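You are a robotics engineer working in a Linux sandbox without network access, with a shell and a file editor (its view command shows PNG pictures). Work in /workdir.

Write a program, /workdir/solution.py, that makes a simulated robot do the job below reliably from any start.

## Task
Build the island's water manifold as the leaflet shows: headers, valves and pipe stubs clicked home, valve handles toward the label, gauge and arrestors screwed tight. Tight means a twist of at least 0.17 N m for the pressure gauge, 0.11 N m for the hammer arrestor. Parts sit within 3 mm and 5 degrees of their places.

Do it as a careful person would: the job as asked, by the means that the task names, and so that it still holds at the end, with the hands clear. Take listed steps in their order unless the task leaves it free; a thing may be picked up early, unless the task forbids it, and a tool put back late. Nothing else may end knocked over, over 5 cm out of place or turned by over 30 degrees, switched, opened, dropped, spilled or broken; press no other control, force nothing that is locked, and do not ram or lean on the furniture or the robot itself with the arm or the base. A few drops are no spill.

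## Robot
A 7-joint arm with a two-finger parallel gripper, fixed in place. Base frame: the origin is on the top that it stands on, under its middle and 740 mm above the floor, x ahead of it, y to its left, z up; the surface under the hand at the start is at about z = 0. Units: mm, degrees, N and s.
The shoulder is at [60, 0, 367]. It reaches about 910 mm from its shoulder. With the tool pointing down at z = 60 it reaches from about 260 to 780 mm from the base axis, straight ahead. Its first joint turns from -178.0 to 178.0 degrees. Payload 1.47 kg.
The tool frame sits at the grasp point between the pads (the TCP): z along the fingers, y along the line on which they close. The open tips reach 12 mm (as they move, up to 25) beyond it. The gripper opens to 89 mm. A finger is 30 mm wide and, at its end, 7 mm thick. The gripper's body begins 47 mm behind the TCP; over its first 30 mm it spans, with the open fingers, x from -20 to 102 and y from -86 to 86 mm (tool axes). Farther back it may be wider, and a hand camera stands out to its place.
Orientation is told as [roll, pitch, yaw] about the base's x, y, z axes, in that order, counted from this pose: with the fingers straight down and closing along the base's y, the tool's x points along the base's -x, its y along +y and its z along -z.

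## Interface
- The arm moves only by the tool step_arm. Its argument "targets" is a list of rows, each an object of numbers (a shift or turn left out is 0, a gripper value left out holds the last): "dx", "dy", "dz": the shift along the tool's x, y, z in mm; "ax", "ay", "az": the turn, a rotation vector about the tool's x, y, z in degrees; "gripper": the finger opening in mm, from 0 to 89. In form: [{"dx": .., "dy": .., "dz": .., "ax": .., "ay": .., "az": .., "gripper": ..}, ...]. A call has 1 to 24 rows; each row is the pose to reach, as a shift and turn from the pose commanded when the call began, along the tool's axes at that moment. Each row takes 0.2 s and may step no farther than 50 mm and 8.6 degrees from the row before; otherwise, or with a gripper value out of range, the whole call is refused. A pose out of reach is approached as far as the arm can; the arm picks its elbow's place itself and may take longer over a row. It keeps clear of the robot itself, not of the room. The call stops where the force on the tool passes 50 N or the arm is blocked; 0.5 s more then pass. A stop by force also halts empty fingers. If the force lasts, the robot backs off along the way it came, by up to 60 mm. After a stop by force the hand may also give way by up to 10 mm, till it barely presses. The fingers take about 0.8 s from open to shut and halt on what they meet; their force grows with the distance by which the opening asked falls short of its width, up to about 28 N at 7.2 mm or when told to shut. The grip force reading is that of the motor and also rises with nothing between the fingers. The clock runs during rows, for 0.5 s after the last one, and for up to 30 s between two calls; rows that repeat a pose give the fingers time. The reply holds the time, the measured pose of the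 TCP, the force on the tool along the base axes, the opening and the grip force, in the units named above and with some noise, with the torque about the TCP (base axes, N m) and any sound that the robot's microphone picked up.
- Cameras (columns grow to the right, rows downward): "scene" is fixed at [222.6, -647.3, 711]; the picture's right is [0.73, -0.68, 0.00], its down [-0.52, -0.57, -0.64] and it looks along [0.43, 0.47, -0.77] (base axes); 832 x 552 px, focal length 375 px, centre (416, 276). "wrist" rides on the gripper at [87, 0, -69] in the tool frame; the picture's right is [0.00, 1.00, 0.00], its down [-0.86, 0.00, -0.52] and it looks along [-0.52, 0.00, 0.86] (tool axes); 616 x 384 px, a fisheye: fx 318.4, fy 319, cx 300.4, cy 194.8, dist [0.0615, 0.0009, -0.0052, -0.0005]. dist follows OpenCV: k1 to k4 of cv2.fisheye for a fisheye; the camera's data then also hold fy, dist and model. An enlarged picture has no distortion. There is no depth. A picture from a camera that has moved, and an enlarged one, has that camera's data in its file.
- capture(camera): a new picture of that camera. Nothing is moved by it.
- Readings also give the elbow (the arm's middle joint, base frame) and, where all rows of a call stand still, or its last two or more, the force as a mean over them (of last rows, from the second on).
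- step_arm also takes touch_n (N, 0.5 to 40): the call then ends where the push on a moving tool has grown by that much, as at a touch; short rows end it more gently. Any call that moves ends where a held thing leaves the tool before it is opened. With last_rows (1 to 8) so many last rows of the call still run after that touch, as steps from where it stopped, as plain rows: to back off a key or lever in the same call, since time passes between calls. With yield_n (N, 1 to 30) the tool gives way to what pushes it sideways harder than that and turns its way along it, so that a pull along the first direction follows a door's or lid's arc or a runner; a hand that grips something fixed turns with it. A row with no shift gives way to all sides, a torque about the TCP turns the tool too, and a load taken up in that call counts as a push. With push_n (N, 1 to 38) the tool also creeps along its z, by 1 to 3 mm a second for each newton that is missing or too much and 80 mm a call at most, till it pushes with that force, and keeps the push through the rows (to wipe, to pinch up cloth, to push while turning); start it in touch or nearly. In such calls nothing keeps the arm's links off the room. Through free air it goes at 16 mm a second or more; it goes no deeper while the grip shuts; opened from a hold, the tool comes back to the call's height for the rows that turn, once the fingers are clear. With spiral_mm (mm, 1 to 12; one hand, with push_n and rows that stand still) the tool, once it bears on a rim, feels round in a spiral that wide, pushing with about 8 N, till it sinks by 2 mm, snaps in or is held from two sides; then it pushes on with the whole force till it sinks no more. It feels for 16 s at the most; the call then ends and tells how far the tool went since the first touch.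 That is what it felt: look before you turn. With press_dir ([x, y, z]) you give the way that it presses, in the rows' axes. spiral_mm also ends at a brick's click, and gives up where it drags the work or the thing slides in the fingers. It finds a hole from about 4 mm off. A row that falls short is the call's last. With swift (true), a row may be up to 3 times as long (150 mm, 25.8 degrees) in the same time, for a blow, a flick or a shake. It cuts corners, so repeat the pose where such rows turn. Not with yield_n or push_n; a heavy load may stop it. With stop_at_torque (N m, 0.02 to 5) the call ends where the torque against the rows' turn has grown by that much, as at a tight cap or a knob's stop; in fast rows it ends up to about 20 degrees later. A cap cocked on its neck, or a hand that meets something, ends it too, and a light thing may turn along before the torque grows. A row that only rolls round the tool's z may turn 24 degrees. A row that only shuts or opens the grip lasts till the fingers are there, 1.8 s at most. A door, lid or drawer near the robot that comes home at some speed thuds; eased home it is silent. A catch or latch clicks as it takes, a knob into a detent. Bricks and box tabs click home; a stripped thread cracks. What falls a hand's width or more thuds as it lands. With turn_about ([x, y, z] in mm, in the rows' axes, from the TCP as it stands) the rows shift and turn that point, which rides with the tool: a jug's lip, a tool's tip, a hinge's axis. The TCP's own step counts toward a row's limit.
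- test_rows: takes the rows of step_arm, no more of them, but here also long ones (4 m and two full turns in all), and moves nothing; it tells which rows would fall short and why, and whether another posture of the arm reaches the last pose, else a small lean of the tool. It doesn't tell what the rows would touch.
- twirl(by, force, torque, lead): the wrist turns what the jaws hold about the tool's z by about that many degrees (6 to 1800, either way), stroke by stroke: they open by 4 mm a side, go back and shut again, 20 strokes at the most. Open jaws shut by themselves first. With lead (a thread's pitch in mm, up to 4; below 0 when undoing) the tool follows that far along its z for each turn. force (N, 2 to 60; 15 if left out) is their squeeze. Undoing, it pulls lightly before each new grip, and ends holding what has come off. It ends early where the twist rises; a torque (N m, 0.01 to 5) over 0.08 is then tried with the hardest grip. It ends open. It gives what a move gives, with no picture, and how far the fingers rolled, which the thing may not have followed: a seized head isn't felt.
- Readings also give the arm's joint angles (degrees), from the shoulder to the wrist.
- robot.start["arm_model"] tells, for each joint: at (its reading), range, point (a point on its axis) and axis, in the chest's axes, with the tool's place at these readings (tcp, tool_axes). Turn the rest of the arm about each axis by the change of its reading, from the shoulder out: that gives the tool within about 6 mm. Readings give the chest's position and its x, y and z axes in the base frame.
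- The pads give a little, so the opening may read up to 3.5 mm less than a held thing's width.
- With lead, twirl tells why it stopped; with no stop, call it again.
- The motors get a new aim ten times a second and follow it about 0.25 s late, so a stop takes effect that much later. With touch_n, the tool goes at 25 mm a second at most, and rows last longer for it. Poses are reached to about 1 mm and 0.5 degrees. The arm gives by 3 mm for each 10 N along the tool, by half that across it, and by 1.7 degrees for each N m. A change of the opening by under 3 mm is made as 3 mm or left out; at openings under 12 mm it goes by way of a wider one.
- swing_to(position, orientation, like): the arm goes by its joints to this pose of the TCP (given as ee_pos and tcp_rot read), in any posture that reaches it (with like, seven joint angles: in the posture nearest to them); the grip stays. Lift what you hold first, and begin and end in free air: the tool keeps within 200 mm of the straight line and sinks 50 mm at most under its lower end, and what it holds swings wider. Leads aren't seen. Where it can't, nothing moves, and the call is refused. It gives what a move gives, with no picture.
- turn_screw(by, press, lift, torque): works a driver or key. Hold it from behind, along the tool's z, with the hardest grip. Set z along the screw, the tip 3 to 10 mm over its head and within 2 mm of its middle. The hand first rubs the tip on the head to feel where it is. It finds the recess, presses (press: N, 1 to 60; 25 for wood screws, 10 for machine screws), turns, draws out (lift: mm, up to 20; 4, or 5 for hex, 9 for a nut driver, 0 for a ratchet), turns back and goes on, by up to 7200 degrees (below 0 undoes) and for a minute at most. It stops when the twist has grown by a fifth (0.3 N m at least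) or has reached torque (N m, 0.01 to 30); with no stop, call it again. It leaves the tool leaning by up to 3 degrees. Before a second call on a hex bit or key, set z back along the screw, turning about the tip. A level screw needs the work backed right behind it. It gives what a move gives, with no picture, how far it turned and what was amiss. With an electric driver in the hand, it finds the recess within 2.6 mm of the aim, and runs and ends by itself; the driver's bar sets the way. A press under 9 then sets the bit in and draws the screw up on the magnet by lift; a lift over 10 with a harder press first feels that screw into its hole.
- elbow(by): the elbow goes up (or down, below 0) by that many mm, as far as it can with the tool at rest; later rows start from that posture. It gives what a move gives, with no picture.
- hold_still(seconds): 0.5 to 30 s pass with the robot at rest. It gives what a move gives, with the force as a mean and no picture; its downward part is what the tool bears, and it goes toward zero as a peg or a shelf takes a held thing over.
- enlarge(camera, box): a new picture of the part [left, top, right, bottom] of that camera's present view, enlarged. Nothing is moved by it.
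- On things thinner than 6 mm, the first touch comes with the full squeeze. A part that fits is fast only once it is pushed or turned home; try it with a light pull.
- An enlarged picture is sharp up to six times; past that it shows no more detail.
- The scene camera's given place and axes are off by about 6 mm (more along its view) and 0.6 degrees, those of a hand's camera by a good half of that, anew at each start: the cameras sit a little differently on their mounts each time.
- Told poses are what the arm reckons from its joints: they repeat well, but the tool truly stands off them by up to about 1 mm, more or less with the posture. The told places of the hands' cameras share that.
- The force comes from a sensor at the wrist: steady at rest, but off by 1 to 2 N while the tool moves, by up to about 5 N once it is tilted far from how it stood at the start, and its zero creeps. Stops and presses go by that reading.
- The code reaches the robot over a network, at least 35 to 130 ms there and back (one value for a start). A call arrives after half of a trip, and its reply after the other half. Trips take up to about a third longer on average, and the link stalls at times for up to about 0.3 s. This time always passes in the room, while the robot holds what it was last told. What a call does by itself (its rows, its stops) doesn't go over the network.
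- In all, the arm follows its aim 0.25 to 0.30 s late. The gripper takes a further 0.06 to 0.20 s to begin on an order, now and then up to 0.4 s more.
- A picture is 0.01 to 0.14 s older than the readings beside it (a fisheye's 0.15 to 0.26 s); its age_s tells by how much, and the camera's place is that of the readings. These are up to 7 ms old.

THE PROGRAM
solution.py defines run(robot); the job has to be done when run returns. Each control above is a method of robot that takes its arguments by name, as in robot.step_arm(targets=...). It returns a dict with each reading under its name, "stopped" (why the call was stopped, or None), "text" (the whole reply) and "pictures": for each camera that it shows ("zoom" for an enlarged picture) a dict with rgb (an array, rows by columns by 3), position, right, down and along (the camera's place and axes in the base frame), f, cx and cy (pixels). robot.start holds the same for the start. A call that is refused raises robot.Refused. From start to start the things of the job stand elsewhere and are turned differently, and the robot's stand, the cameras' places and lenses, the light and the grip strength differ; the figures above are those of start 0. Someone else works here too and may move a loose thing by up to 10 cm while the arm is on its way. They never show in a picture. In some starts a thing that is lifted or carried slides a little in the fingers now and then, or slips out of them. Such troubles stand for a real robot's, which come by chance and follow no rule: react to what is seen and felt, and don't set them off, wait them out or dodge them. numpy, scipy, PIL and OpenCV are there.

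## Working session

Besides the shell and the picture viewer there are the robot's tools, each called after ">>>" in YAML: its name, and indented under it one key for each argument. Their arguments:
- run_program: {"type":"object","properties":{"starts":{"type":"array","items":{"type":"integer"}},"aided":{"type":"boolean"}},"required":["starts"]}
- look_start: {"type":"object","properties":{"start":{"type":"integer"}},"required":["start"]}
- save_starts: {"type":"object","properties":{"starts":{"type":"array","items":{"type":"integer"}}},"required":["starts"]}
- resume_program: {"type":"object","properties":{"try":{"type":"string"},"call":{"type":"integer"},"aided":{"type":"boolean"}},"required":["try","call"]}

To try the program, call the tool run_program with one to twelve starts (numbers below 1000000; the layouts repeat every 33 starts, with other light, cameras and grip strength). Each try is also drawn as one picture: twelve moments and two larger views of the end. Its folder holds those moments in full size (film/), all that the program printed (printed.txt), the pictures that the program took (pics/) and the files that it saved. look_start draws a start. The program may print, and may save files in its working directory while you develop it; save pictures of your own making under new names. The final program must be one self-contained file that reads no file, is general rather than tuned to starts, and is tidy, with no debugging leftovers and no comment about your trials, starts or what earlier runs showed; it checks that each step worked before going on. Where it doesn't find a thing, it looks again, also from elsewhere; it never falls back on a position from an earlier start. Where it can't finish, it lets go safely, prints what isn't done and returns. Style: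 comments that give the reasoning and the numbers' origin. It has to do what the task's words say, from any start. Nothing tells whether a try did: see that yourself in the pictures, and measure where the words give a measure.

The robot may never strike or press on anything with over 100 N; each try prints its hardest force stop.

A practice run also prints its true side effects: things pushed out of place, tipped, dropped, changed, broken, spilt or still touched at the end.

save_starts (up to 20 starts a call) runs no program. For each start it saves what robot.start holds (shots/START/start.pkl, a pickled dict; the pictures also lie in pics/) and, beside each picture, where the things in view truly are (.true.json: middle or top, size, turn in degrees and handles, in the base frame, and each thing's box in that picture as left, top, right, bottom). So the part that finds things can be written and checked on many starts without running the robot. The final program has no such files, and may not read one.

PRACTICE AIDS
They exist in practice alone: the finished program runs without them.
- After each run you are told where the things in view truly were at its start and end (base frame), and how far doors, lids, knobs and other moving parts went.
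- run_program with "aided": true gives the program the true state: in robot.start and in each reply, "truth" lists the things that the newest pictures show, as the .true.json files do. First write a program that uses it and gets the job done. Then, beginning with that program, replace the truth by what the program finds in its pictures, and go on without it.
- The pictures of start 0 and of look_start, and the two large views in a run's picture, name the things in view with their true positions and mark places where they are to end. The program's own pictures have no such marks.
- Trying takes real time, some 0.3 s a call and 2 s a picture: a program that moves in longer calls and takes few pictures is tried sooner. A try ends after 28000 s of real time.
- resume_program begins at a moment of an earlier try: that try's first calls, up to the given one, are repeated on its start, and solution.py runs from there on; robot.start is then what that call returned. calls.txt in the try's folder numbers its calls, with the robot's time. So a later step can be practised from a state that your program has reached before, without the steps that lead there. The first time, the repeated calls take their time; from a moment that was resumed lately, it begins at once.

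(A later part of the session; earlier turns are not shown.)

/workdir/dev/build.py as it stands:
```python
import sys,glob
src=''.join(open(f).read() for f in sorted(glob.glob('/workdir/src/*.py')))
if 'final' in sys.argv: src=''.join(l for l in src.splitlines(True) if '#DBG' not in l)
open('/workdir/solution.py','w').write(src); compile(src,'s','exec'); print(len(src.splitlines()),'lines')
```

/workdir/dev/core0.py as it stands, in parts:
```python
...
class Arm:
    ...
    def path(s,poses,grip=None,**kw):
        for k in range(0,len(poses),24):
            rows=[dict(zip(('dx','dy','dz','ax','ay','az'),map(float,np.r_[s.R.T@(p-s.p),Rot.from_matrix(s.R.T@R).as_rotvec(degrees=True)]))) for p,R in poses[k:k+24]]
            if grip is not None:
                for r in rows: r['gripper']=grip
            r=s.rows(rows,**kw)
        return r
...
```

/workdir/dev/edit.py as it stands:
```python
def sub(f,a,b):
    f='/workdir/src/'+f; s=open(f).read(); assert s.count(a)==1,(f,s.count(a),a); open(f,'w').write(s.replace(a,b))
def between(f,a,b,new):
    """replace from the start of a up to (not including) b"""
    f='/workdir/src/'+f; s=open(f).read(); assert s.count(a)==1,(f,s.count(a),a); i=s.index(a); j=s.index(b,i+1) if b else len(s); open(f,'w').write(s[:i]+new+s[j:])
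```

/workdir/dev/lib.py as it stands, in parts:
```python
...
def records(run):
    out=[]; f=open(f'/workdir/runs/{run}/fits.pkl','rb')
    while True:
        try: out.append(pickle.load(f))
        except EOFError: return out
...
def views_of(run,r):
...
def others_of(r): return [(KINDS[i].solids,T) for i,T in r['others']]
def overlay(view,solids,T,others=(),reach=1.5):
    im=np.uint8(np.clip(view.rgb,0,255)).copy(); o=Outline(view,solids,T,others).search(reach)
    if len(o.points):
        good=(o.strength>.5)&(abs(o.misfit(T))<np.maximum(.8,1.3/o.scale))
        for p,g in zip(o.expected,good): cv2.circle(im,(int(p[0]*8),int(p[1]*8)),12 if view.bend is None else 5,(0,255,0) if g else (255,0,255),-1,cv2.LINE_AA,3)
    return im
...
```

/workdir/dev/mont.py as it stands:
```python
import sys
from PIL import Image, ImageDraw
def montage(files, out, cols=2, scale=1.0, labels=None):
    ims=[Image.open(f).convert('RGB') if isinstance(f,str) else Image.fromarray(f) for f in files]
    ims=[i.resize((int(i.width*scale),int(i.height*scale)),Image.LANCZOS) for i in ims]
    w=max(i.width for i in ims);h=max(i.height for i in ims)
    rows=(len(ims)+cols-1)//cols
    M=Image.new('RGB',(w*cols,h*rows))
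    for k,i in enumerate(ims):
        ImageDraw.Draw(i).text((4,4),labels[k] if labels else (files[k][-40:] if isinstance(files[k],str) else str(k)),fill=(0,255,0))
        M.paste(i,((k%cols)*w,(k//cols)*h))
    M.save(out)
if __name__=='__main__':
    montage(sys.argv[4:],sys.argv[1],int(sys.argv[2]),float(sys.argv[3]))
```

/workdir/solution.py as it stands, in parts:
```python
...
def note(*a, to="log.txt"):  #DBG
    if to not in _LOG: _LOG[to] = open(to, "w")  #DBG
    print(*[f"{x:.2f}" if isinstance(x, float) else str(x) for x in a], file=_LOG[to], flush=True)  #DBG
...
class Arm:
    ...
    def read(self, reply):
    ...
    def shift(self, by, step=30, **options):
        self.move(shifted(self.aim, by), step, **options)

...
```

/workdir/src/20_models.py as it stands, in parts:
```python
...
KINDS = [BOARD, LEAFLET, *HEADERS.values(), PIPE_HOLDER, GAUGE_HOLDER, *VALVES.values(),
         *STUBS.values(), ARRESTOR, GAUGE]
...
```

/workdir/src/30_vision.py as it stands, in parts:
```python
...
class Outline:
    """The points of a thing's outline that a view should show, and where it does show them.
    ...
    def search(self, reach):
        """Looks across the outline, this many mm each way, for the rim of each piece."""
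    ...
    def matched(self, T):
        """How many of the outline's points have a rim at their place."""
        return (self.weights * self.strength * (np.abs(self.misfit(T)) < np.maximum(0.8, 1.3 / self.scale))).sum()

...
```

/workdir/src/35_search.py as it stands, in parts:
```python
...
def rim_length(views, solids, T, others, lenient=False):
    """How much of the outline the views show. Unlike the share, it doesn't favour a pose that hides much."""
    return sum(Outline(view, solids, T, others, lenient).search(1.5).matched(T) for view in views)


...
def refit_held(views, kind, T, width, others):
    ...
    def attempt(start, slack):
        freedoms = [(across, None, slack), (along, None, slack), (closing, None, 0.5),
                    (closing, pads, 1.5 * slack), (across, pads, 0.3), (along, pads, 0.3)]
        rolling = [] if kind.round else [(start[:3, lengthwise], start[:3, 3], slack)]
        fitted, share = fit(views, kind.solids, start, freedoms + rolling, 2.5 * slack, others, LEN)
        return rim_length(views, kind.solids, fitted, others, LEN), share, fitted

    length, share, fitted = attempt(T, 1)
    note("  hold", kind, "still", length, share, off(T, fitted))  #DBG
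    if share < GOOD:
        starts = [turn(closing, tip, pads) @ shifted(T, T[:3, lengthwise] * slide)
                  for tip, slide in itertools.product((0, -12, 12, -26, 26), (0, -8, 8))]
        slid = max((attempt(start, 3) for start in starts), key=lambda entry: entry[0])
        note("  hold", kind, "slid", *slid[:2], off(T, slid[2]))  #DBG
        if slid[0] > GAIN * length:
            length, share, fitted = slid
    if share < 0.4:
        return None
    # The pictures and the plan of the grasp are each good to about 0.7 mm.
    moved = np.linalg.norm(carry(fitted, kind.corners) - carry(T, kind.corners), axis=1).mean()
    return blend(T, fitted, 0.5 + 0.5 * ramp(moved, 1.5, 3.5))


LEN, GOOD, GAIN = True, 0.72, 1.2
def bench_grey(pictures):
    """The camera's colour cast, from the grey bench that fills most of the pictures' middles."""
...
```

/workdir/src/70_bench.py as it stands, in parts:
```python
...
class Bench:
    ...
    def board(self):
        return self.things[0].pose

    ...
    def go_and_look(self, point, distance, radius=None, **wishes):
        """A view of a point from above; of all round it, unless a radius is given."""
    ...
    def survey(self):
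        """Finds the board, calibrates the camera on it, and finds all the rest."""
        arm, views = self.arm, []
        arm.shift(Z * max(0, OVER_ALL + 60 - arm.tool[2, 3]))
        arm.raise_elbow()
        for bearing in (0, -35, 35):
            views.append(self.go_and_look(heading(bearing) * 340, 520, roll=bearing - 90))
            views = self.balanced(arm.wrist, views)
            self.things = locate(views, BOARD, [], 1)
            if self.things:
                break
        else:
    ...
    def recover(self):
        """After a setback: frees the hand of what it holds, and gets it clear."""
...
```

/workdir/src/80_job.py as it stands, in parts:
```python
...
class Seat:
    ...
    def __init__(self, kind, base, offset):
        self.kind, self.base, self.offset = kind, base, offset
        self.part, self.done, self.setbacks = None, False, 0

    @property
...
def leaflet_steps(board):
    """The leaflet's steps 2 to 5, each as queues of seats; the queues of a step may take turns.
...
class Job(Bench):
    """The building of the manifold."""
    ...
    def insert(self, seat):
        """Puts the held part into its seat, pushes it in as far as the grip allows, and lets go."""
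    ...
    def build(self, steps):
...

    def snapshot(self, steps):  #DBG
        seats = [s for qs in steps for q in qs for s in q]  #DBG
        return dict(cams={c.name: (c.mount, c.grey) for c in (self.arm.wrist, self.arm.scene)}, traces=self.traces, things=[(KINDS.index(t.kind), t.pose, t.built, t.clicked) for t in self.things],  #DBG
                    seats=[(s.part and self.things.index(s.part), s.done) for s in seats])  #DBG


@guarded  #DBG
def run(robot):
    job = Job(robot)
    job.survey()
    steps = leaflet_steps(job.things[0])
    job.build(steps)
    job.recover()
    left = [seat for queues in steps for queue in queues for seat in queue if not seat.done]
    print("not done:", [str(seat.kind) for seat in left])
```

```bash
cd /workdir && cat > /tmp/e.py <<'E'
import sys; sys.path.insert(0,'dev')
from edit import *
f='src/35_search.py'
sub(f,"2.5 * slack, others, LEN)\n        return rim_length(views, kind.solids, fitted, others, LEN), share, fitted","2.5 * slack, others, True)\n        return rim_length(views, kind.solids, fitted, others, True), share, fitted")
sub(f,"if share < GOOD:","if share < 0.72:")
sub(f,"        if slid[0] > GAIN * length:","        # The freer fit always gains a little by chance; a true slide gains half as much again.\n        if slid[0] > 1.2 * length + 15:")
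sub(f,"    if share < 0.4:\n","    if share < 0.33:\n")
sub(f,"LEN, GOOD, GAIN = True, 0.72, 1.2\n","")
f='src/80_job.py'
sub(f,"self.part, self.done, self.setbacks = None, False, 0","self.part, self.done, self.setbacks = None, False, 0\n        self.trouble = \"what it sits on is not in place\"")
between(f,"@guarded  #DBG",None,'''@guarded  #DBG
def run(robot):
    job = Job(robot)
    for _ in range(3):
        try:
            job.survey()
            break
        except (Setback, robot.Refused) as setback:
            note("SETBACK survey", setback)  #DBG
            trouble = setback
    else:
        print(f"Nothing is done: {trouble}.")
        return
    steps = leaflet_steps(job.things[0])
    seats = [seat for queues in steps for queue in queues for seat in queue]
    job.build(steps)
    # The hand has worked close by the handles, so each one is looked at once more.
    for seat in seats:
        seat.done &= seat.kind.name != "valve"
    job.build(steps)
    job.stand_back()
    for seat in seats:
        if not seat.done:
            print(f"Not done: a {seat.kind}; {seat.trouble}.")
    if all(seat.done for seat in seats):
        print("The manifold is built.")
''')
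sub(f,"    def snapshot(self, steps):  #DBG",'''    def stand_back(self):
        """Takes the open hand well away from the work."""
        self.recover()
        with contextlib.suppress(Setback, self.arm.robot.Refused):  # it is clear of everything already
            self.go_and_look(self.board[:3, 3], 450)

    def snapshot(self, steps):  #DBG''')
f='src/70_bench.py'
sub(f,"        arm, views = self.arm, []\n        arm.shift(Z * max","        arm, views, self.things = self.arm, [], []\n        arm.shift(Z * max")
E
python3 /tmp/e.py && python3 dev/build.py && python3 -c "import ast;ast.parse(open('solution.py').read())" && grep -n "def bench_grey" -B3 src/35_search.py
```

```text
Traceback (most recent call last):
  File "/tmp/e.py", line 4, in <module>
    sub(f,"2.5 * slack, others, LEN)\n        return rim_length(views, kind.solids, fitted, others, LEN), share, fitted","2.5 * slack, others, True)\n        return rim_length(views, kind.solids, fitted, others, True), share, fitted")
    ~~~^^^^^^^^^^^^^^^^^^^^^^^^^^^^^^^^^^^^^^^^^^^^^^^^^^^^^^^^^^^^^^^^^^^^^^^^^^^^^^^^^^^^^^^^^^^^^^^^^^^^^^^^^^^^^^^^^^^^^^^^^^^^^^^^^^^^^^^^^^^^^^^^^^^^^^^^^^^^^^^^^^^^^^^^^^^^^^^^^^^^^^^^^^^^^^^^^^^^^^^^^^^^^^^^^^^^^^^^^^^^^^^^^^^
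  File "/workdir/dev/edit.py", line 2, in sub
    f='/workdir/src/'+f; s=open(f).read(); assert s.count(a)==1,(f,s.count(a),a); open(f,'w').write(s.replace(a,b))
                           ~~~~^^^
FileNotFoundError: [Errno 2] No such file or directory: '/workdir/src/src/35_search.py'
```

```bash
cd /workdir && sed -i "s#'src/#'#" /tmp/e.py && python3 /tmp/e.py && python3 dev/build.py && python3 -c "import ast;ast.parse(open('solution.py').read())" && grep -n "def bench_grey" -B3 src/35_search.py
```

```text
2488 lines
323-    return blend(T, fitted, 0.5 + 0.5 * ramp(moved, 1.5, 3.5))
324-
325-
326:def bench_grey(pictures):
```

>>> run_program:
  starts: [1,3,12,17,4,9]
  aided: true

```text
start 1: the program ran to its end; ended at 2347 s after 1567 calls; force stops 0; side effects: none; picture: runs/034_start1/film.png
truly, at the start (base frame, mm): cold header middle [264.0, 206.0, 31.0], turned 5.0 degrees; hot header middle [281.0, 291.0, 31.0], turned -5.0 degrees; hammer arrestor middle [425.0, 334.0, 13.0], turned -109.0 degrees; hammer arrestor middle [396.0, 95.0, 13.0], turned 77.0 degrees; pressure gauge middle [315.0, 505.0, 26.0], turned -64.0 degrees; blue valve middle [136.0, -546.0, 13.0], turned -15.0 degrees; blue valve middle [350.0, -398.0, 13.0], turned -126.0 degrees; blue valve middle [86.0, -259.0, 13.0], turned 20.0 degrees; red valve middle [419.0, -90.0, 13.0], turned 31.0 degrees; red valve middle [460.0, -393.0, 13.0], turned -175.0 degrees; blue pipe stub middle [220.0, -475.0, 48.0], turned -90.0 degrees; blue pipe stub middle [320.0, -475.0, 48.0], turned -90.0 degrees; blue pipe stub middle [420.0, -475.0, 48.0], turned -90.0 degrees; red pipe stub middle [270.0, -475.0, 48.0], turned -90.0 degrees; red pipe stub middle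 [370.0, -475.0, 48.0], turned -90.0 degrees; manifold leaflet middle [577.0, -112.0, 133.0], turned -90.0 degrees
truly, at the end (base frame, mm): cold header middle [215.0, -54.0, 52.0], turned -90.0 degrees; hot header middle [315.0, -90.0, 52.0], turned -90.0 degrees; hammer arrestor middle [315.0, -7.0, 109.0], turned -47.0 degrees; hammer arrestor middle [215.0, -7.0, 109.0], turned -34.0 degrees; pressure gauge middle [215.0, 63.0, 86.0], turned 21.0 degrees; blue valve middle [207.0, -65.0, 93.0], turned -90.0 degrees; blue valve middle [222.0, -188.0, 93.0], turned -114.0 degrees; blue valve middle [207.0, -125.0, 93.0], turned -91.0 degrees; red valve middle [307.0, -125.0, 93.0], turned -90.0 degrees; red valve middle [307.0, -185.0, 93.0], turned -90.0 degrees; blue pipe stub middle [220.0, -475.0, 48.0], turned -90.0 degrees; blue pipe stub middle [215.0, -125.0, 143.0], turned -56.0 degrees; blue pipe stub middle [215.0, -65.0, 143.0], turned -154.0 degrees; red pipe stub middle [314.0, -184.0, 143.0], turned 0.0 degrees; red pipe stub middle [315.0, -125.0, 143.0], turned 35.0 degrees; manifold leaflet middle [577.0, -112.0, 133.0], turned -90.0 degrees
Not done: a blue valve; no blue valve can be found.
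Not done: a blue stub; the handle of a blue valve does not come round to the label.
Not done: a blue stub; what it sits on is not in place.

start 3: the program ran to its end; ended at 1994 s after 1276 calls; force stops 1, the hardest at 50 N; side effects: none; picture: runs/034_start3/film.png
truly, at the start (base frame, mm): cold header middle [292.0, 40.0, 31.0], turned -5.0 degrees; hot header middle [294.0, 130.0, 31.0], turned 7.0 degrees; hammer arrestor middle [451.0, 80.0, 12.0], turned -178.0 degrees; hammer arrestor middle [153.0, 270.0, 13.0], turned 146.0 degrees; pressure gauge middle [411.0, 277.0, 26.0], turned -62.0 degrees; blue valve middle [85.0, -573.0, 13.0], turned -40.0 degrees; blue valve middle [103.0, -473.0, 13.0], turned 141.0 degrees; blue valve middle [407.0, -719.0, 13.0], turned -94.0 degrees; red valve middle [493.0, -538.0, 13.0], turned 18.0 degrees; red valve middle [336.0, -460.0, 13.0], turned -152.0 degrees; blue pipe stub middle [220.0, -625.0, 48.0], turned -90.0 degrees; blue pipe stub middle [320.0, -625.0, 48.0], turned -90.0 degrees; blue pipe stub middle [420.0, -625.0, 48.0], turned -90.0 degrees; red pipe stub middle [270.0, -625.0, 48.0], turned -90.0 degrees; red pipe stub middle [370.0, -625.0, 48.0], turned -90.0 degrees; pipe holder middle [320.0, -625.0, 15.0], turned -90.0 degrees
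truly, at the end (base frame, mm): cold header middle [215.0, -204.0, 52.0], turned -90.0 degrees; hot header middle [315.0, -240.0, 52.0], turned -90.0 degrees; hammer arrestor middle [215.0, -157.0, 109.0], turned 2.0 degrees; hammer arrestor middle [315.0, -157.0, 109.0], turned -44.0 degrees; pressure gauge middle [215.0, -87.0, 86.0], turned -64.0 degrees; blue valve middle [207.0, -275.0, 93.0], turned -88.0 degrees; blue valve middle [207.0, -215.0, 93.0], turned -90.0 degrees; blue valve middle [207.0, -335.0, 93.0], turned -91.0 degrees; red valve middle [307.0, -335.0, 93.0], turned -91.0 degrees; red valve middle [307.0, -275.0, 93.0], turned -90.0 degrees; blue pipe stub middle [215.0, -214.0, 143.0], turned 60.0 degrees; blue pipe stub middle [215.0, -275.0, 143.0], turned 44.0 degrees; blue pipe stub middle [215.0, -335.0, 143.0], turned -151.0 degrees; red pipe stub middle [315.0, -275.0, 143.0], turned 83.0 degrees; red pipe stub middle [315.0, -335.0, 143.0], turned 137.0 degrees; manifold leaflet middle [529.0, -237.0, 133.0], turned -96.0 degrees
truly, parts that move: battery charger battery release key turns from 0 (shut) to 12 (open) degrees: -0 at the start, -0 to -0 on the way, -0 at the end
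The manifold is built.

start 12: the program ran to its end; ended at 1745 s after 1219 calls; force stops 0; side effects: none; picture: runs/034_start12/film.png
truly, at the start (base frame, mm): cold header middle [294.0, 7.0, 31.0], turned -2.0 degrees; hot header middle [330.0, 89.0, 31.0], turned -8.0 degrees; hammer arrestor middle [253.0, -23.0, 12.0], turned -92.0 degrees; hammer arrestor middle [274.0, 265.0, 13.0], turned 131.0 degrees; pressure gauge middle [445.0, -132.0, 26.0], turned 97.0 degrees; blue valve middle [198.0, -511.0, 13.0], turned 178.0 degrees; blue valve middle [485.0, -578.0, 13.0], turned -124.0 degrees; blue valve middle [50.0, -645.0, 13.0], turned -77.0 degrees; red valve middle [59.0, -565.0, 13.0], turned -178.0 degrees; red valve middle [400.0, -401.0, 13.0], turned -84.0 degrees; blue pipe stub middle [256.0, -677.0, 48.0], turned -94.0 degrees; blue pipe stub middle [355.0, -685.0, 48.0], turned -94.0 degrees; blue pipe stub middle [455.0, -692.0, 48.0], turned -94.0 degrees; red pipe stub middle [305.0, -681.0, 48.0], turned -94.0 degrees; red pipe stub middle [405.0, -689.0, 48.0], turned -94.0 degrees; manifold leaflet middle [571.0, -308.0, 133.0], turned -90.0 degrees
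truly, at the end (base frame, mm): cold header middle [215.0, -254.0, 52.0], turned -90.0 degrees; hot header middle [315.0, -290.0, 52.0], turned -90.0 degrees; hammer arrestor middle [315.0, -207.0, 109.0], turned 75.0 degrees; hammer arrestor middle [215.0, -207.0, 109.0], turned -103.0 degrees; pressure gauge middle [215.0, -137.0, 86.0], turned -161.0 degrees; blue valve middle [207.0, -265.0, 93.0], turned -90.0 degrees; blue valve middle [207.0, -385.0, 93.0], turned -89.0 degrees; blue valve middle [207.0, -325.0, 93.0], turned -91.0 degrees; red valve middle [307.0, -325.0, 93.0], turned -90.0 degrees; red valve middle [307.0, -385.0, 93.0], turned -90.0 degrees; blue pipe stub middle [215.0, -265.0, 143.0], turned 75.0 degrees; blue pipe stub middle [215.0, -384.0, 143.0], turned 121.0 degrees; blue pipe stub middle [214.0, -324.0, 143.0], turned 137.0 degrees; red pipe stub middle [315.0, -325.0, 143.0], turned 85.0 degrees; red pipe stub middle [315.0, -385.0, 143.0], turned 131.0 degrees; manifold leaflet middle [571.0, -308.0, 133.0], turned -90.0 degrees
truly, parts that move: battery charger battery release key turns from 0 (shut) to 12 (open) degrees: -0 at the start, -0 to -0 on the way, -0 at the end
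The manifold is built.

start 17: the program ran to its end; ended at 2082 s after 1266 calls; force stops 1, the hardest at 50 N; side effects: none; picture: runs/034_start17/film.png
truly, at the start (base frame, mm): cold header middle [287.0, 52.0, 31.0], turned 4.0 degrees; hot header middle [216.0, 347.0, 20.0], turned -168.0 degrees; hammer arrestor middle [191.0, 269.0, 49.0], turned -106.0 degrees; hammer arrestor middle [296.0, 191.0, 13.0], turned -52.0 degrees; pressure gauge middle [469.0, 161.0, 26.0], turned -116.0 degrees; blue valve middle [267.0, -391.0, 13.0], turned 107.0 degrees; blue valve middle [69.0, -585.0, 13.0], turned 61.0 degrees; blue valve middle [509.0, -570.0, 13.0], turned 20.0 degrees; red valve middle [542.0, -466.0, 13.0], turned -81.0 degrees; red valve middle [116.0, -350.0, 13.0], turned -93.0 degrees; blue pipe stub middle [214.0, -566.0, 48.0], turned -104.0 degrees; blue pipe stub middle [311.0, -589.0, 48.0], turned -104.0 degrees; blue pipe stub middle [408.0, -613.0, 48.0], turned -104.0 degrees; red pipe stub middle [262.0, -577.0, 48.0], turned -104.0 degrees; red pipe stub middle [359.0, -601.0, 48.0], turned -104.0 degrees; pipe holder middle [311.0, -589.0, 15.0], turned -104.0 degrees
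truly, at the end (base frame, mm): cold header middle [215.0, -154.0, 52.0], turned -90.0 degrees; hot header middle [315.0, -190.0, 52.0], turned -90.0 degrees; hammer arrestor middle [215.0, -107.0, 109.0], turned -169.0 degrees; hammer arrestor middle [315.0, -107.0, 109.0], turned 37.0 degrees; pressure gauge middle [215.0, -37.0, 86.0], turned 130.0 degrees; blue valve middle [207.0, -225.0, 93.0], turned -90.0 degrees; blue valve middle [207.0, -285.0, 93.0], turned -89.0 degrees; blue valve middle [207.0, -165.0, 93.0], turned -89.0 degrees; red valve middle [307.0, -285.0, 93.0], turned -90.0 degrees; red valve middle [307.0, -225.0, 93.0], turned -90.0 degrees; blue pipe stub middle [215.0, -225.0, 143.0], turned 21.0 degrees; blue pipe stub middle [215.0, -285.0, 143.0], turned 150.0 degrees; blue pipe stub middle [215.0, -165.0, 143.0], turned 108.0 degrees; red pipe stub middle [315.0, -225.0, 143.0], turned 71.0 degrees; red pipe stub middle [315.0, -285.0, 143.0], turned 19.0 degrees; manifold leaflet middle [570.0, -189.0, 133.0], turned -86.0 degrees
The manifold is built.

start 4: the program ran to its end; ended at 1833 s after 1184 calls; force stops 0; side effects: none; picture: runs/034_start4/film.png
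truly, at the start (base frame, mm): cold header middle [389.0, 77.0, 31.0], turned -1.0 degrees; hot header middle [222.0, 165.0, 31.0], turned 5.0 degrees; hammer arrestor middle [264.0, 342.0, 13.0], turned -61.0 degrees; hammer arrestor middle [487.0, 171.0, 13.0], turned -98.0 degrees; pressure gauge middle [331.0, 328.0, 26.0], turned 63.0 degrees; blue valve middle [391.0, -506.0, 13.0], turned -82.0 degrees; blue valve middle [333.0, -376.0, 13.0], turned -149.0 degrees; red valve middle [422.0, -323.0, 13.0], turned -75.0 degrees; red valve middle [526.0, -565.0, 13.0], turned 101.0 degrees; blue pipe stub middle [114.0, -624.0, 48.0], turned -78.0 degrees; blue pipe stub middle [212.0, -604.0, 48.0], turned -78.0 degrees; blue pipe stub middle [310.0, -584.0, 48.0], turned -78.0 degrees; red pipe stub middle [163.0, -614.0, 48.0], turned -78.0 degrees; red pipe stub middle [261.0, -594.0, 48.0], turned -78.0 degrees; manifold leaflet middle [574.0, -170.0, 133.0], turned -90.0 degrees; gauge holder middle [310.0, 265.0, 12.0], turned -90.0 degrees
truly, at the end (base frame, mm): cold header middle [215.0, -154.0, 52.0], turned -90.0 degrees; hot header middle [315.0, -190.0, 52.0], turned -90.0 degrees; hammer arrestor middle [315.0, -107.0, 109.0], turned -30.0 degrees; hammer arrestor middle [215.0, -107.0, 109.0], turned -16.0 degrees; pressure gauge middle [215.0, -37.0, 86.0], turned -107.0 degrees; blue valve middle [207.0, -225.0, 93.0], turned -91.0 degrees; blue valve middle [207.0, -165.0, 93.0], turned -90.0 degrees; blue valve middle [207.0, -285.0, 93.0], turned -90.0 degrees; red valve middle [307.0, -285.0, 93.0], turned -90.0 degrees; red valve middle [307.0, -225.0, 93.0], turned -90.0 degrees; blue pipe stub middle [215.0, -165.0, 143.0],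 turned 104.0 degrees; blue pipe stub middle [215.0, -225.0, 143.0], turned -165.0 degrees; blue pipe stub middle [215.0, -285.0, 143.0], turned 63.0 degrees; red pipe stub middle [315.0, -225.0, 143.0], turned 79.0 degrees; red pipe stub middle [315.0, -285.0, 143.0], turned 92.0 degrees; manifold leaflet middle [574.0, -170.0, 133.0], turned -90.0 degrees
truly, parts that move: battery charger battery release key turns from 0 (shut) to 12 (open) degrees: -0 at the start, -0 to -0 on the way, -0 at the end
The manifold is built.

start 9: the program ran to its end; ended at 2099 s after 1296 calls; force stops 1, the hardest at 50 N; side effects: none; picture: runs/034_start9/film.png
truly, at the start (base frame, mm): cold header middle [287.0, 60.0, 31.0], turned 3.0 degrees; hot header middle [360.0, 178.0, 20.0], turned -2.0 degrees; hammer arrestor middle [218.0, 377.0, 12.0], turned 84.0 degrees; hammer arrestor middle [316.0, 281.0, 13.0], turned -179.0 degrees; pressure gauge middle [116.0, 407.0, 26.0], turned -151.0 degrees; blue valve middle [279.0, -456.0, 13.0], turned 43.0 degrees; blue valve middle [575.0, -429.0, 13.0], turned 172.0 degrees; blue valve middle [402.0, -178.0, 13.0], turned -126.0 degrees; red valve middle [495.0, -445.0, 13.0], turned -49.0 degrees; red valve middle [416.0, -538.0, 13.0], turned -168.0 degrees; blue pipe stub middle [140.0, -679.0, 48.0], turned -59.0 degrees; blue pipe stub middle [226.0, -628.0, 48.0], turned -59.0 degrees; blue pipe stub middle [312.0, -577.0, 48.0], turned -59.0 degrees; red pipe stub middle [183.0, -654.0, 48.0], turned -59.0 degrees; red pipe stub middle [269.0, -602.0, 48.0], turned -59.0 degrees; manifold leaflet middle [579.0, -148.0, 133.0], turned -89.0 degrees
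truly, at the end (base frame, mm): cold header middle [215.0, -154.0, 52.0], turned -90.0 degrees; hot header middle [315.0, -190.0, 52.0], turned -90.0 degrees; hammer arrestor middle [315.0, -107.0, 109.0], turned 79.0 degrees; hammer arrestor middle [215.0, -107.0, 109.0], turned -27.0 degrees; pressure gauge middle [215.0, -37.0, 86.0], turned 160.0 degrees; blue valve middle [207.0, -165.0, 93.0], turned -89.0 degrees; blue valve middle [207.0, -225.0, 93.0], turned -90.0 degrees; blue valve middle [207.0, -285.0, 93.0], turned -90.0 degrees; red valve middle [307.0, -285.0, 93.0], turned -90.0 degrees; red valve middle [307.0, -225.0, 93.0], turned -90.0 degrees; blue pipe stub middle [214.0, -225.0, 143.0], turned 148.0 degrees; blue pipe stub middle [215.0, -165.0, 143.0], turned 111.0 degrees; blue pipe stub middle [215.0, -285.0, 143.0], turned 150.0 degrees; red pipe stub middle [315.0, -225.0, 143.0], turned -170.0 degrees; red pipe stub middle [315.0, -285.0, 143.0], turned 45.0 degrees; manifold leaflet middle [579.0, -148.0, 133.0], turned -89.0 degrees
The manifold is built.
```

```bash
cd /workdir; for s in 1 3 12 17 4 9; do echo "== $s"; grep -e SETBACK -e 'lost sight' -e recover -e 'passed its limit' -e END -e Traceback runs/034_start$s/log.txt | cut -c1-170; done
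```

```text
== 1
SETBACK gauge the gauge does not find its way in t 669.60
SETBACK blue valve the part slipped out of the fingers t 1333.90
lost sight of blue valve [ 344.6 -404.3   83.7]
SETBACK blue valve the blue valve does not click home t 1445.30
SETBACK blue valve the blue valve does not click home t 1501.20
SETBACK blue valve the blue valve has shifted t 1613.30
SETBACK blue valve the blue valve has shifted t 1636.20
SETBACK blue valve the blue valve has shifted t 1658.10
lost sight of blue valve [ 213.6 -184.6   93.2]
SETBACK blue valve the blue valve is no longer where it was t 1695.70
SETBACK blue valve no blue valve can be found t 1733.80
SETBACK blue stub the handle of a blue valve does not come round to the label t 1846.00
SETBACK blue stub the handle of a blue valve does not come round to the label t 1860.60
SETBACK blue stub the handle of a blue valve does not come round to the label t 1875.20
SETBACK blue stub the handle of a blue valve does not come round to the label t 1890.00
SETBACK blue stub the handle of a blue valve does not come round to the label t 1904.90
SETBACK blue stub the handle of a blue valve does not come round to the label t 1919.90
SETBACK blue stub the handle of a blue valve does not come round to the label t 1934.60
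SETBACK blue stub the handle of a blue valve does not come round to the label t 1949.30
END t 2347.10 cpu 411.81 MB 510
== 3
   ! 1283.50 step_arm  {'stopped': 'stopped in row 2: the force on the tool passed its limit at 50 N (the readings are from af', 'heard': 'snap'}
END t 1993.80 cpu 326.43 MB 507
== 12
SETBACK red valve the fingers did not close on the red valve t 1034.20
lost sight of red valve [ 400.5 -407.5   13.2]
SETBACK red valve something is no longer where it was t 1043.20
END t 1744.80 cpu 255.51 MB 530
== 17
   ! 1126.30 step_arm  {'stopped': 'stopped in row 2: the force on the tool passed its limit at 50 N (the readings are from af', 'heard': 'snap'}
SETBACK red valve the fingers met something on their way to the red valve t 1213.50
SETBACK red valve the red valve can't be put there as it is held t 1395.00
  recover: the red valve can't be put there as it is held
lost sight of red valve [  43.3 -469.3   14.5]
END t 2082.00 cpu 370.09 MB 507
== 4
SETBACK red header the part slipped out of the fingers t 135.90
lost sight of red header [266.8 141.2  37. ]
END t 1833.30 cpu 319.45 MB 538
== 9
lost sight of blue header [286.4  58.6  21. ]
SETBACK blue header the blue header is no longer where it was t 130.70
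   ! 1521.80 step_arm  {'stopped': 'stopped in row 2: the force on the tool passed its limit at 50 N (the readings are from af', 'heard': 'snap'}
END t 2098.40 cpu 391.88 MB 517
```

```bash
cd /workdir; awk '/t 1333.90/{p=1} p{print} /t 1860.60/{exit}' runs/034_start1/log.txt | grep -v candidate | cut -c1-200 | head -110
```

```text
SETBACK blue valve the part slipped out of the fingers t 1333.90
lost sight of blue valve [ 344.6 -404.3   83.7]
found blue valve 1 of 1 [ 312. -377.   13.]
plan blue valve [ 312.4 -377.4   13.2] 1.41 t 1345.90
  pick blue valve [ 312.3 -377.4   13.3] alone d=[-0.2  0.1 -0. ] r=[-0.5  0.4  0.2] both d=[-0.1  0.   0. ] r=[-0.3  0.2  0.1]
  gripped 26.10 of 26.30 aim [ 0.2 -0.2 -0. ] F [-0.6  0.9  0.4] tilt 30.05 open 32
  sight blue header 0.51 d=[ 0.3 -0.5 -0. ] r=[0. 0. 0.]
  hold blue valve still 291.70 0.62 d=[-1.1  0.1 -0.7] r=[ 1.2  0.1 -0. ]
  hold blue valve slid 299.69 0.64 d=[-1.1 -0.5 -1. ] r=[ 2.7  0.4 -2.6]
  insert blue valve of 20 [0. 0.] F [ 0.  -0.2 -0. ] [ 0.1 -0.5 14.1] d=[ 0.1 -0.5 14.1] r=[-0.1 -0.1 -0.3] tilt 59.39
  pushed d=[-0.6 -0.2  0. ] r=[ 0.5 -0.5 -0.2] [ 0.8 -3.2 22.3] 0
   ! 1422.10 step_arm {'touch_n': 4} {'stopped': 'stopped in row 19: the force on the tool changed by as much as was asked; the commanded po'}
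  touch d=[-0.3  0.1  2. ] r=[-0.  -0.1  0.1] [0.2 0.1 0.6] tilt 8.00 w 13.30
  pressed d=[ 2.3 -1.3 -1.4] r=[-0.4 -0.3  0.1] [-1.8  2.  42.3] 0
   ! 1437.90 step_arm  {'stopped': 'stopped in row 3: the held thing left the tool; the commanded pose is now the measured one'}
  measure blue valve 1 0.77 d=[ 0.  -0.5  1.2] r=[  0.3   0.3 155.9]
SETBACK blue valve the blue valve does not click home t 1445.30
   ! 1470.40 step_arm {'touch_n': 4} {'stopped': 'stopped in row 19: the force on the tool changed by as much as was asked; the commanded po'}
  touch d=[-0.1 -0.6  2.4] r=[-0.1  0.2  0.4] [ 0.4 -0.1  0.6] tilt 8.00 w 12.90
  rocked 1.50 d=[ 3.8 -5.5 -0.1] r=[-0.5 -1.4  0.1] [-0.9  0.3 42.8]
  rocked 3 d=[ 4.1 -5.4 -0.1] r=[-0.5 -1.4  0.1] [-1.2 -0.  43. ]
  pressed d=[ 4.1 -5.4 -0.1] r=[-0.5 -1.4  0.1] [-1.2 -0.  43. ] 0
   ! 1495.20 step_arm  {'stopped': 'stopped in row 4: the held thing left the tool; the commanded pose is now the measured one'}
  measure blue valve 1 0.51 d=[ 0.2 -0.3  1. ] r=[  0.1   0.1 -10.4]
SETBACK blue valve the blue valve does not click home t 1501.20
plan red valve [ 452.6 -393.    13.2] 3.27 t 1510.20
  pick red valve [ 452.1 -393.1   13.6] alone d=[-1.  -0.3 -0. ] r=[ 0.  -1.8  0. ] both d=[-0.5 -0.1  0.4] r=[ 0.  -1.5 -0.6]
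  gripped 26.10 of 26.30 aim [-0.3  0.4 -0.6] F [-0.8  0.1  0.2] tilt 22.21 open 32
  sight red header 0.52 d=[-0.3 -0.9 -0.1] r=[0. 0. 0.]
  hold red valve still 304.19 0.73 d=[-0.9 -0.7  0.5] r=[0.4 0.3 0.6]
  insert red valve of 20 [0. 0.] F [ 1.9 -0.9  0.2] [ 0.1  0.4 14. ] d=[ 0.1  0.4 14. ] r=[ 0.  -0.1  0.1] tilt 69.82
  pushed d=[1.6 2.1 5.3] r=[ 1.1 -0.5  0.3] [ 0.3 -1.1 21.9] 0
   ! 1581.40 step_arm {'touch_n': 4} {'stopped': 'stopped in row 16: the force on the tool changed by as much as was asked; the commanded po'}
  touch d=[ 0.1 -0.3  7.2] r=[ 0.  -0.1  0.2] [-0.4  0.2  0.9] tilt 0.00 w 12.90
   ! 1588.20 step_arm  {'heard': 'snap'}
  pressed d=[-1.6 -0.9  0.4] r=[-0.5 -0.6  0.1] [-1.5 -1.3 21.2] 1
  measure red valve 1 0.57 d=[-0.8 -0.6  0.7] r=[-0.2  0.3 -0.7]
  spin -0.68
DONE red valve t 1597.00 cpu 184.05
plan blue valve [ 213.8 -184.6   93.9] None t 1600.70
  layover (np.float64(6.7), array([  44.2, -369.2,   13.1]))
  pick blue valve [ 214.2 -184.7   92.4] alone d=[ 0.5  0.5 -1.9] r=[ -0.6   0.  -13. ] both d=[ 0.4 -0.1 -1.5] r=[ -0.2  -0.5 -19.2]
SETBACK blue valve the blue valve has shifted t 1613.30
plan blue valve [ 214.6 -184.7   93.1] None t 1623.00
  layover (np.float64(6.6), array([  44.2, -369.2,   13.1]))
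  pick blue valve [ 214.2 -184.7   92.3] alone d=[-0.2  0.4 -1.2] r=[ -0.6   0.5 -17.5] both d=[-0.4 -0.1 -0.9] r=[ -0.3   0.7 -19.6]
SETBACK blue valve the blue valve has shifted t 1636.20
plan blue valve [ 213.6 -184.6   93.3] None t 1645.80
  layover (np.float64(6.5), array([  44.2, -369.2,   13.1]))
  pick blue valve [ 214.1 -184.7   92.4] alone d=[ 0.8  0.4 -1.2] r=[ -0.9  -0.8 -20.1] both d=[ 0.5 -0.1 -0.9] r=[ -0.4  -0.9 -19.8]
SETBACK blue valve the blue valve has shifted t 1658.10
plan blue valve [ 213.6 -184.6   93.2] None t 1667.70
  layover (np.float64(7.0), array([  14.1, -489.2,   13.1]))
lost sight of blue valve [ 213.6 -184.6   93.2]
SETBACK blue valve the blue valve is no longer where it was t 1695.70
found blue valve 0 of 1
found blue valve 0 of 1
found blue valve 0 of 1
found blue valve 0 of 1
found blue valve 0 of 1
found blue valve 0 of 1
found blue valve 0 of 1
found blue valve 0 of 1
found blue valve 0 of 1
SETBACK blue valve no blue valve can be found t 1733.80
plan blue stub [ 418.9 -474.    48. ] 1.25 t 1758.80
  pick blue stub [ 419.1 -474.2   47.8] alone d=[ 0.8  0.4 -0.1] r=[-0.1 -0.   2.4] both d=[ 0.2 -0.1 -0.2] r=[-0.1 -0.2  1.6]
  gripped 16.00 of 16 aim [-0.  -0.1 -0.1] F [-0.9  1.  -0.5] tilt 35.00 open 22
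  sight blue valve 0.84 d=[ 0.8 -0.1  0. ] r=[0. 0. 0.]
  hold blue stub still 150.31 0.61 d=[-0.4  0.1  0.7] r=[0.1 0.3 0. ]
  hold blue stub slid 149.37 0.60 d=[-0.4  0.1  0.8] r=[0.1 0.3 0. ]
  insert blue stub of 20 [0. 0.] F [-0.3  0.3 -0.2] [-0.  -0.1  3.8] d=[-0.  -0.1  3.8] r=[ 0.2  0.  -0. ] tilt 34.82
   ! 1813.20 step_arm  {'heard': 'snap'}
  pushed d=[-0.5  0.1  0.3] r=[ 0.  -0.  -0.1] [ 0.6 -1.8 19.1] 1
  measure blue stub 1 0.96 d=[ 0.2 -0.2 -0.3] r=[-0.   0.1 -0. ]
  measure blue valve 1 0.00 d=[-0.7 -0.1  0.2] r=[-0.   0.   0.7]
  measure blue valve 2 0.00 d=[-0.8 -0.2  0.4] r=[-0.   0.   0.7]
  measure blue valve 3 0.00 d=[-0.8 -0.2  0.6] r=[-0.   0.   0.6]
SETBACK blue stub the handle of a blue valve does not come round to the label t 1846.00
  measure blue stub 1 0.93 d=[-0.4  0.   0.3] r=[-0. -0. -0.]
  measure blue valve 1 0.00 d=[-0.7 -0.1  0.2] r=[-0.   0.   0.6]
  measure blue valve 2 0.00 d=[-0.9 -0.1  0.4] r=[-0.   0.   0.5]
  measure blue valve 3 0.00 d=[-0.9 -0.1  0.6] r=[-0.   0.   0.5]
SETBACK blue stub the handle of a blue valve does not come round to the label t 1860.60
```

```bash
cd /workdir && export OMP_NUM_THREADS=1 OPENBLAS_NUM_THREADS=1 && cat dev/show.py; cat > /tmp/q.py <<'E'
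from lib import *
R=records('034_start1')
for r in R:
    if r['tag']=='measure' and 1810<r['t']<1850 or (1380<r['t']<1700 and 'valve' in KINDS[r['kind']].name and r['tag'] in('measure','hold')):
        print(r['tag'],r['t'],KINDS[r['kind']],r['T'][:3,3],r['T'][:3,0],r['T'][:3,2],r['met'])
        if r['met']==0 and r['tag']=='measure':
            for i,T in r['others']: print('     ',KINDS[i],T[:3,3],T[:3,2])
            break
E
dev/py /tmp/q.py
```

```text
from lib import *
# show.py RUN:t ... -> /tmp/a.png, fitted overlays of each view
ims=[]
for a in sys.argv[1:]:
    run,t=a.split(':'); r=min(records(run),key=lambda r:abs(r['t']-float(t))+(0 if r['tag']==os.environ.get('TAG',r['tag']) else 1e4)); k=KINDS[r['kind']]
    for v in views_of(run,r)[:int(os.environ.get('N',2))]:
        T=r['fitted'] if r['fitted'] is not None and 'NOM' not in os.environ else r['T']
        im=cv2.resize(overlay(v,k.solids,T,others_of(r)),(400,400),interpolation=cv2.INTER_AREA); cv2.putText(im,f"{run} {r['t']}",(3,12),0,.45,(255,255,0)); ims.append(im)
while len(ims)%4: ims.append(0*ims[0])
Image.fromarray(np.vstack([np.hstack(ims[i:i+4]) for i in range(0,len(ims),4)])).save('/tmp/a.png')
measure 1445.3 blue valve [ 214.  -184.2   93. ] [-1.  0.  0.] [0. 0. 1.] 0.7690242836905539
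measure 1501.2 blue valve [ 214.  -184.2   93. ] [-1.  0.  0.] [0. 0. 1.] 0.5086915366738815
hold 1543.0 red valve [ 314.5 -183.7  148.3] [-1.  0.  0.] [ 0. -0.  1.] 0
measure 1597.0 red valve [ 314.5 -184.1   93. ] [-1.  0.  0.] [0. 0. 1.] 0.5661468825046972
measure 1827.7 blue stub [214.1 -64.2 143. ] [ 0.5 -0.9  0. ] [0. 0. 1.] 0.9608559099155927
measure 1841.2 blue valve [214.1 -64.2  93. ] [-1.  0. -0.] [0. 0. 1.] 0.0
      board [254.5 -59.4  18. ] [0. 0. 1.]
      leaflet [ 480.5 -110.7    0. ] [0. 0. 1.]
      blue header [214.1 -53.2  42. ] [0. 0. 1.]
      red header [314.5 -90.1  42. ] [0. 0. 1.]
      blue valve [ 214.  -124.2   93. ] [0. 0. 1.]
      red valve [ 314.5 -124.1   93. ] [0. 0. 1.]
      blue stub [214.1 -64.2 143. ] [0. 0. 1.]
      arrestor [214.1  -6.2 109. ] [0. 0. 1.]
      arrestor [314.6  -6.1 109. ] [0. 0. 1.]
      gauge [214.2  63.8  85.5] [0. 0. 1.]
```

```bash
cd /workdir && export OMP_NUM_THREADS=1 OPENBLAS_NUM_THREADS=1 && cat > /tmp/q.py <<'E'
from lib import *
R=records('034_start1')
r=[r for r in R if r['tag']=='measure' and r['t']==1846.0 or r['t']==1841.2][-1]
V=views_of('034_start1',r); k=KINDS[r['kind']]; T=r['T']; O=others_of(r)
print(len(V))
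body,handle=k.solids[:3],k.solids[3:]
for v in V:
    o=Outline(v,body,T,O+[(handle,T)]).search(1.5); print(len(o.points),o.weights.sum(),o.matched(T), v.eye)
    o=Outline(v,handle,T,O+[(body,T)],True).search(1.5); print('  h',len(o.points),o.weights.sum(),o.matched(T))
ims=[cv2.resize(overlay(v,k.solids,T,O),(400,400)) for v in V]
for t in (1445.3,1501.2):
    r=[r for r in R if r['t']==t][-1]; v=views_of('034_start1',r)[0]; ims.append(cv2.resize(overlay(v,k.solids,r['fitted'],others_of(r)),(400,400)))
r=[r for r in R if r['tag']=='hold' and 1350<r['t']<1420][-1]
for v in views_of('034_start1',r): ims.append(cv2.resize(overlay(v,k.solids,r['fitted'],others_of(r)),(400,400)))
r=[r for r in R if r['tag']=='confirm' and 1340<r['t']<1370 and KINDS[r['kind']] is k and abs(r['T'][0,3]-312)<5][-1]
v=views_of('034_start1',r)[0]; ims.append(cv2.resize(overlay(v,k.solids,r['fitted'],others_of(r)),(400,400)))
while len(ims)%4: ims.append(0*ims[0])
Image.fromarray(np.vstack([np.hstack(ims[i:i+4]) for i in range(0,len(ims),4)])).save('/tmp/a.png')
E
dev/py /tmp/q.py
```

```text
3
0 0.0 0.0 [213.9 -62.7 261. ]
  h 57 51.32479356258085 27.07487082106423
0 0.0 0.0 [213.9 -62.7 260.9]
  h 57 51.32461726010919 27.57802299127178
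0 0.0 0.0 [213.9 -62.7 260.9]
  h 57 51.32461726010919 27.404691689807
```

View /tmp/a.png

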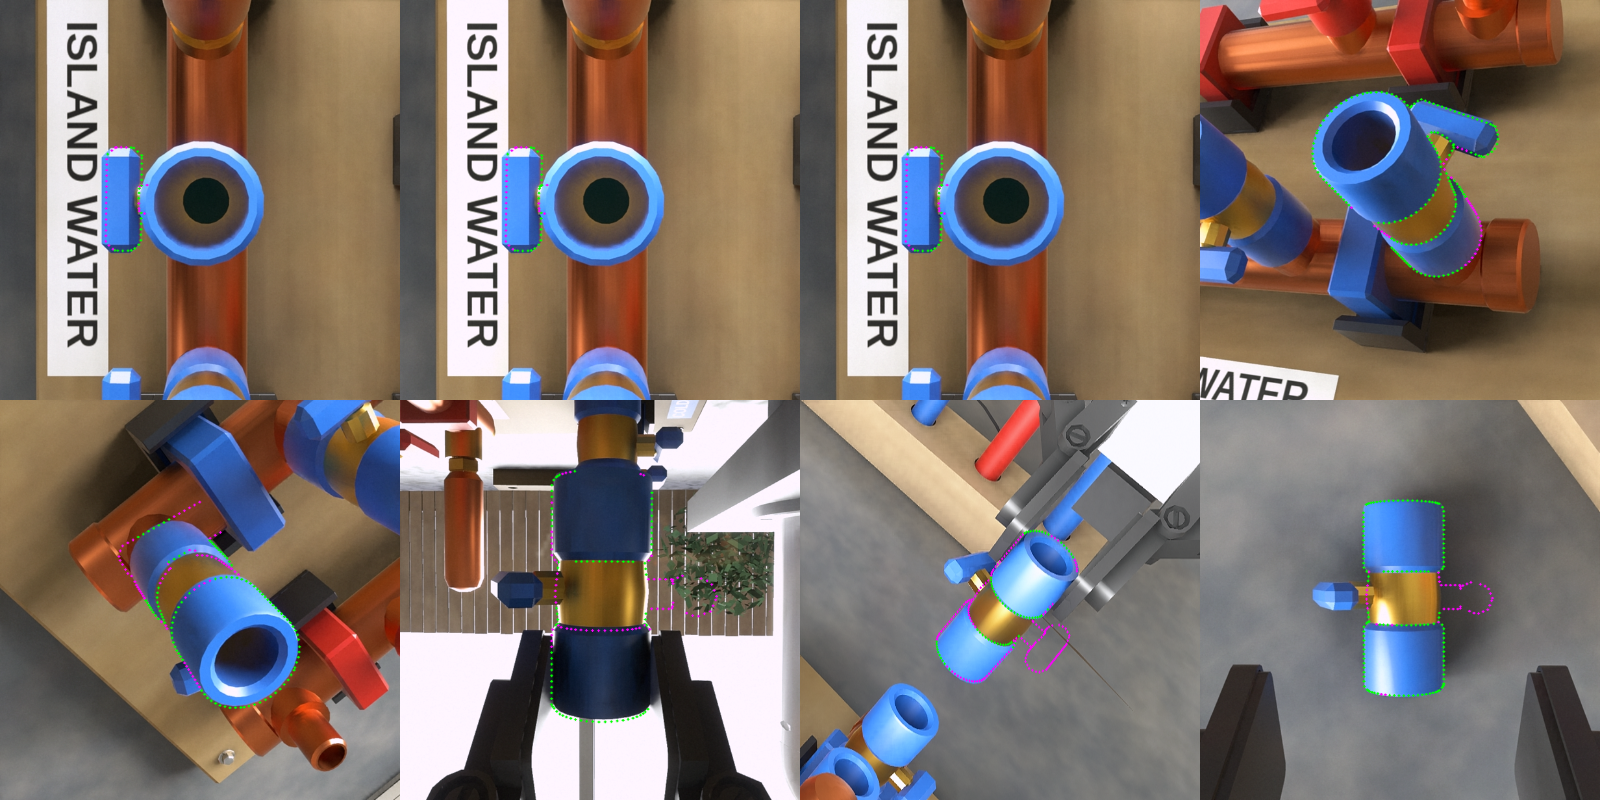

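```bash
cd /workdir && awk '/^plan gauge/{n++} n>=2{print} /t 669.60/{exit}' runs/034_start1/log.txt | grep -v candidate | grep -v '   !' | cut -c1-170 | head -40; echo ======; grep -B14 -A4 't 1395.00' runs/034_start17/log.txt | grep -v '   !' | cut -c1-170; echo =====; grep -B5 't 1213.50' runs/034_start17/log.txt | cut -c1-200
```

```text
plan gauge [ 46.1 404.7  25.4] 1.31 t 496.80
  pick gauge [ 46.2 404.3  25.5] alone d=[ 0.7 -0.4 -0. ] r=[-0.  -0.1 -0. ] both d=[ 0.1 -0.4  0. ] r=[-0.   0.2  0.2]
  gripped 48.40 of 50.80 aim [ 0.3  0.4 -0.3] F [-0.7 -0.1 -0.6] tilt 40.18 open 57
  sight blue header 0.87 d=[ 1.3  0.6 -0.1] r=[0. 0. 0.]
  hold gauge still 79.06 0.45 d=[-0.   0.2 -0.4] r=[-0.1  0.2 -0. ]
  hold gauge slid 102.65 0.44 d=[-4.5 -2.4  2.6] r=[ 4.2 -7.2  0. ]
  insert gauge of 8 [0. 0.] F [ 1.6  1.2 11.9] [-0.3  0.5  7.3] d=[-0.3  0.5  7.1] r=[-0.1  0.4  0.1] tilt 49.88
  insert gauge of 8 [2.3 0. ] F [ 1.4 -0.1 11.9] [ 3.  -0.4  7.6] d=[ 3.1 -0.3  7.4] r=[0.1 0.2 0.1] tilt 49.88
  insert gauge of 8 [-1.1  2. ] F [ 2.   0.5 11.9] [-0.9  1.2  7.4] d=[-0.9  1.2  7.3] r=[-0.1  0.2  0. ] tilt 49.88
  insert gauge of 8 [-1.2 -2. ] F [ 1.6  1.2 11.9] [-1.  -1.9  7.3] d=[-1.  -1.9  7.2] r=[-0.1  0.4 -0.4] tilt 49.88
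  insert gauge of 8 [1.2 2. ] F [ 1.4 -0.4 14.8] [1.  2.2 7.4] d=[1.2 2.3 7.1] r=[-0.3  0.5  0.1] tilt 49.88
  insert gauge of 8 [-2.3  0. ] F [ 1.1  1.  12.2] [-1.9 -0.2  7.5] d=[-1.9 -0.2  7.3] r=[0.1 0.4 0.1] tilt 49.88
  insert gauge of 8 [ 1.2 -2. ] F [ 1.3  0.9 11.7] [ 1.9 -1.8  7.2] d=[ 1.9 -1.9  7.1] r=[-0.2  0.4 -0.5] tilt 49.88
  sight blue header 0.88 d=[ 1.1  0.6 -0. ] r=[0. 0. 0.]
  hold gauge still 84.28 0.48 d=[0.3 0.4 0. ] r=[ 0.1 -0.1 -0. ]
  hold gauge slid 95.48 0.42 d=[-4.4 -2.2  3.1] r=[ 4.3 -7.4  0. ]
  insert gauge of 8 [0. 0.] F [ 1.7  0.9 14.8] [-0.   0.5  7.6] d=[0.1 0.5 7.4] r=[-0.1  0.2  0.1] tilt 49.96
  insert gauge of 8 [2.3 0. ] F [ 1.6  0.8 11.1] [2.6 0.8 7.1] d=[2.6 0.7 6.9] r=[-0.2  0.7  0.1] tilt 49.96
  insert gauge of 8 [-1.1  2. ] F [ 1.3  1.2 11.6] [-0.5  2.7  7.5] d=[-0.5  2.7  7.4] r=[ 0.3  0.1 -0.1] tilt 49.96
  insert gauge of 8 [-1.2 -2. ] F [ 1.2  1.  11.9] [-0.5 -2.5  7.3] d=[-0.4 -2.5  7.2] r=[-0.1  0.3 -0. ] tilt 49.96
  insert gauge of 8 [1.2 2. ] F [ 0.7 -0.4 11.7] [1.2 2.  7.4] d=[1.1 2.  7.3] r=[-0.3  0.1 -0. ] tilt 49.96
  insert gauge of 8 [-2.3  0. ] F [ 1.5  0.7 11.2] [-1.2  0.1  7.4] d=[-1.3  0.1  7.3] r=[-0.1 -0.2 -0. ] tilt 49.96
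  insert gauge of 8 [ 1.2 -2. ] F [ 1.3  1.1 14.9] [ 0.9 -2.5  7.4] d=[ 0.8 -2.3  7.3] r=[-0.2  0.1 -0. ] tilt 49.96
SETBACK gauge the gauge does not find its way in t 669.60
======
  pushed d=[1.5 2.1 4.9] r=[ 0.7 -0.5  0. ] [-0.7 -1.7 22.5] 0
  touch d=[ 0.2 -0.6  6.4] r=[ 0.  -0.1  0.1] [-0.5  0.1  0.5] tilt 0.00 w 13.20
  pressed d=[-0.6 -0.5  0.6] r=[-0.4 -0.4  0.1] [-1.7  0.4 19.7] 1
  measure red valve 1 0.71 d=[-0.  -0.7  0.9] r=[0.2 0.1 0.3]
  spin 0.34
DONE red valve t 1358.30 cpu 184.81
plan red valve [ 543.3 -472.4   13.2] None t 1367.70
  layover (np.float64(1.6), array([  44.6, -468.8,   13.1]))
  pick red valve [ 543.2 -472.6   13.3] alone d=[-0.3 -0.4  0. ] r=[-0.1  0.   0.1] both d=[-0.1 -0.2  0.1] r=[-0.7 -0.2 -0.1]
  gripped 24.80 of 26.30 aim [ 0.8 -0.3 -0.4] F [ 0.1 -0.4  1.1] tilt 29.99 open 32
  hold red valve still 227.23 0.66 d=[-1.8 -1.   0.4] r=[-0.2  0.1 -0.3]
  hold red valve slid 224.92 0.65 d=[-2.  -1.   0.3] r=[-0.9  1.  -0.2]
SETBACK red valve the red valve can't be put there as it is held t 1395.00
  recover: the red valve can't be put there as it is held
lost sight of red valve [  43.3 -469.3   14.5]
red valve candidate [  44.  -467.1   13.1] [ 1.  0. -0.] 0.95 0.82
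=====
  spin -0.34
DONE blue valve t 1194.60 cpu 172.92
plan red valve [ 115.6 -357.2   13.2] 5.48 t 1201.30
  pick red valve [ 115.7 -357.1   13.3] alone d=[ 0.2  0.2 -0. ] r=[-0.4  0.1 -0. ] both d=[0.1 0.1 0.1] r=[-1.7  0.  -0. ]
   ! 1213.50 step_arm {'touch_n': 5} {'stopped': 'stopped in row 13: the force on the tool changed by as much as was asked; the commanded po'}
SETBACK red valve the fingers met something on their way to the red valve t 1213.50
```

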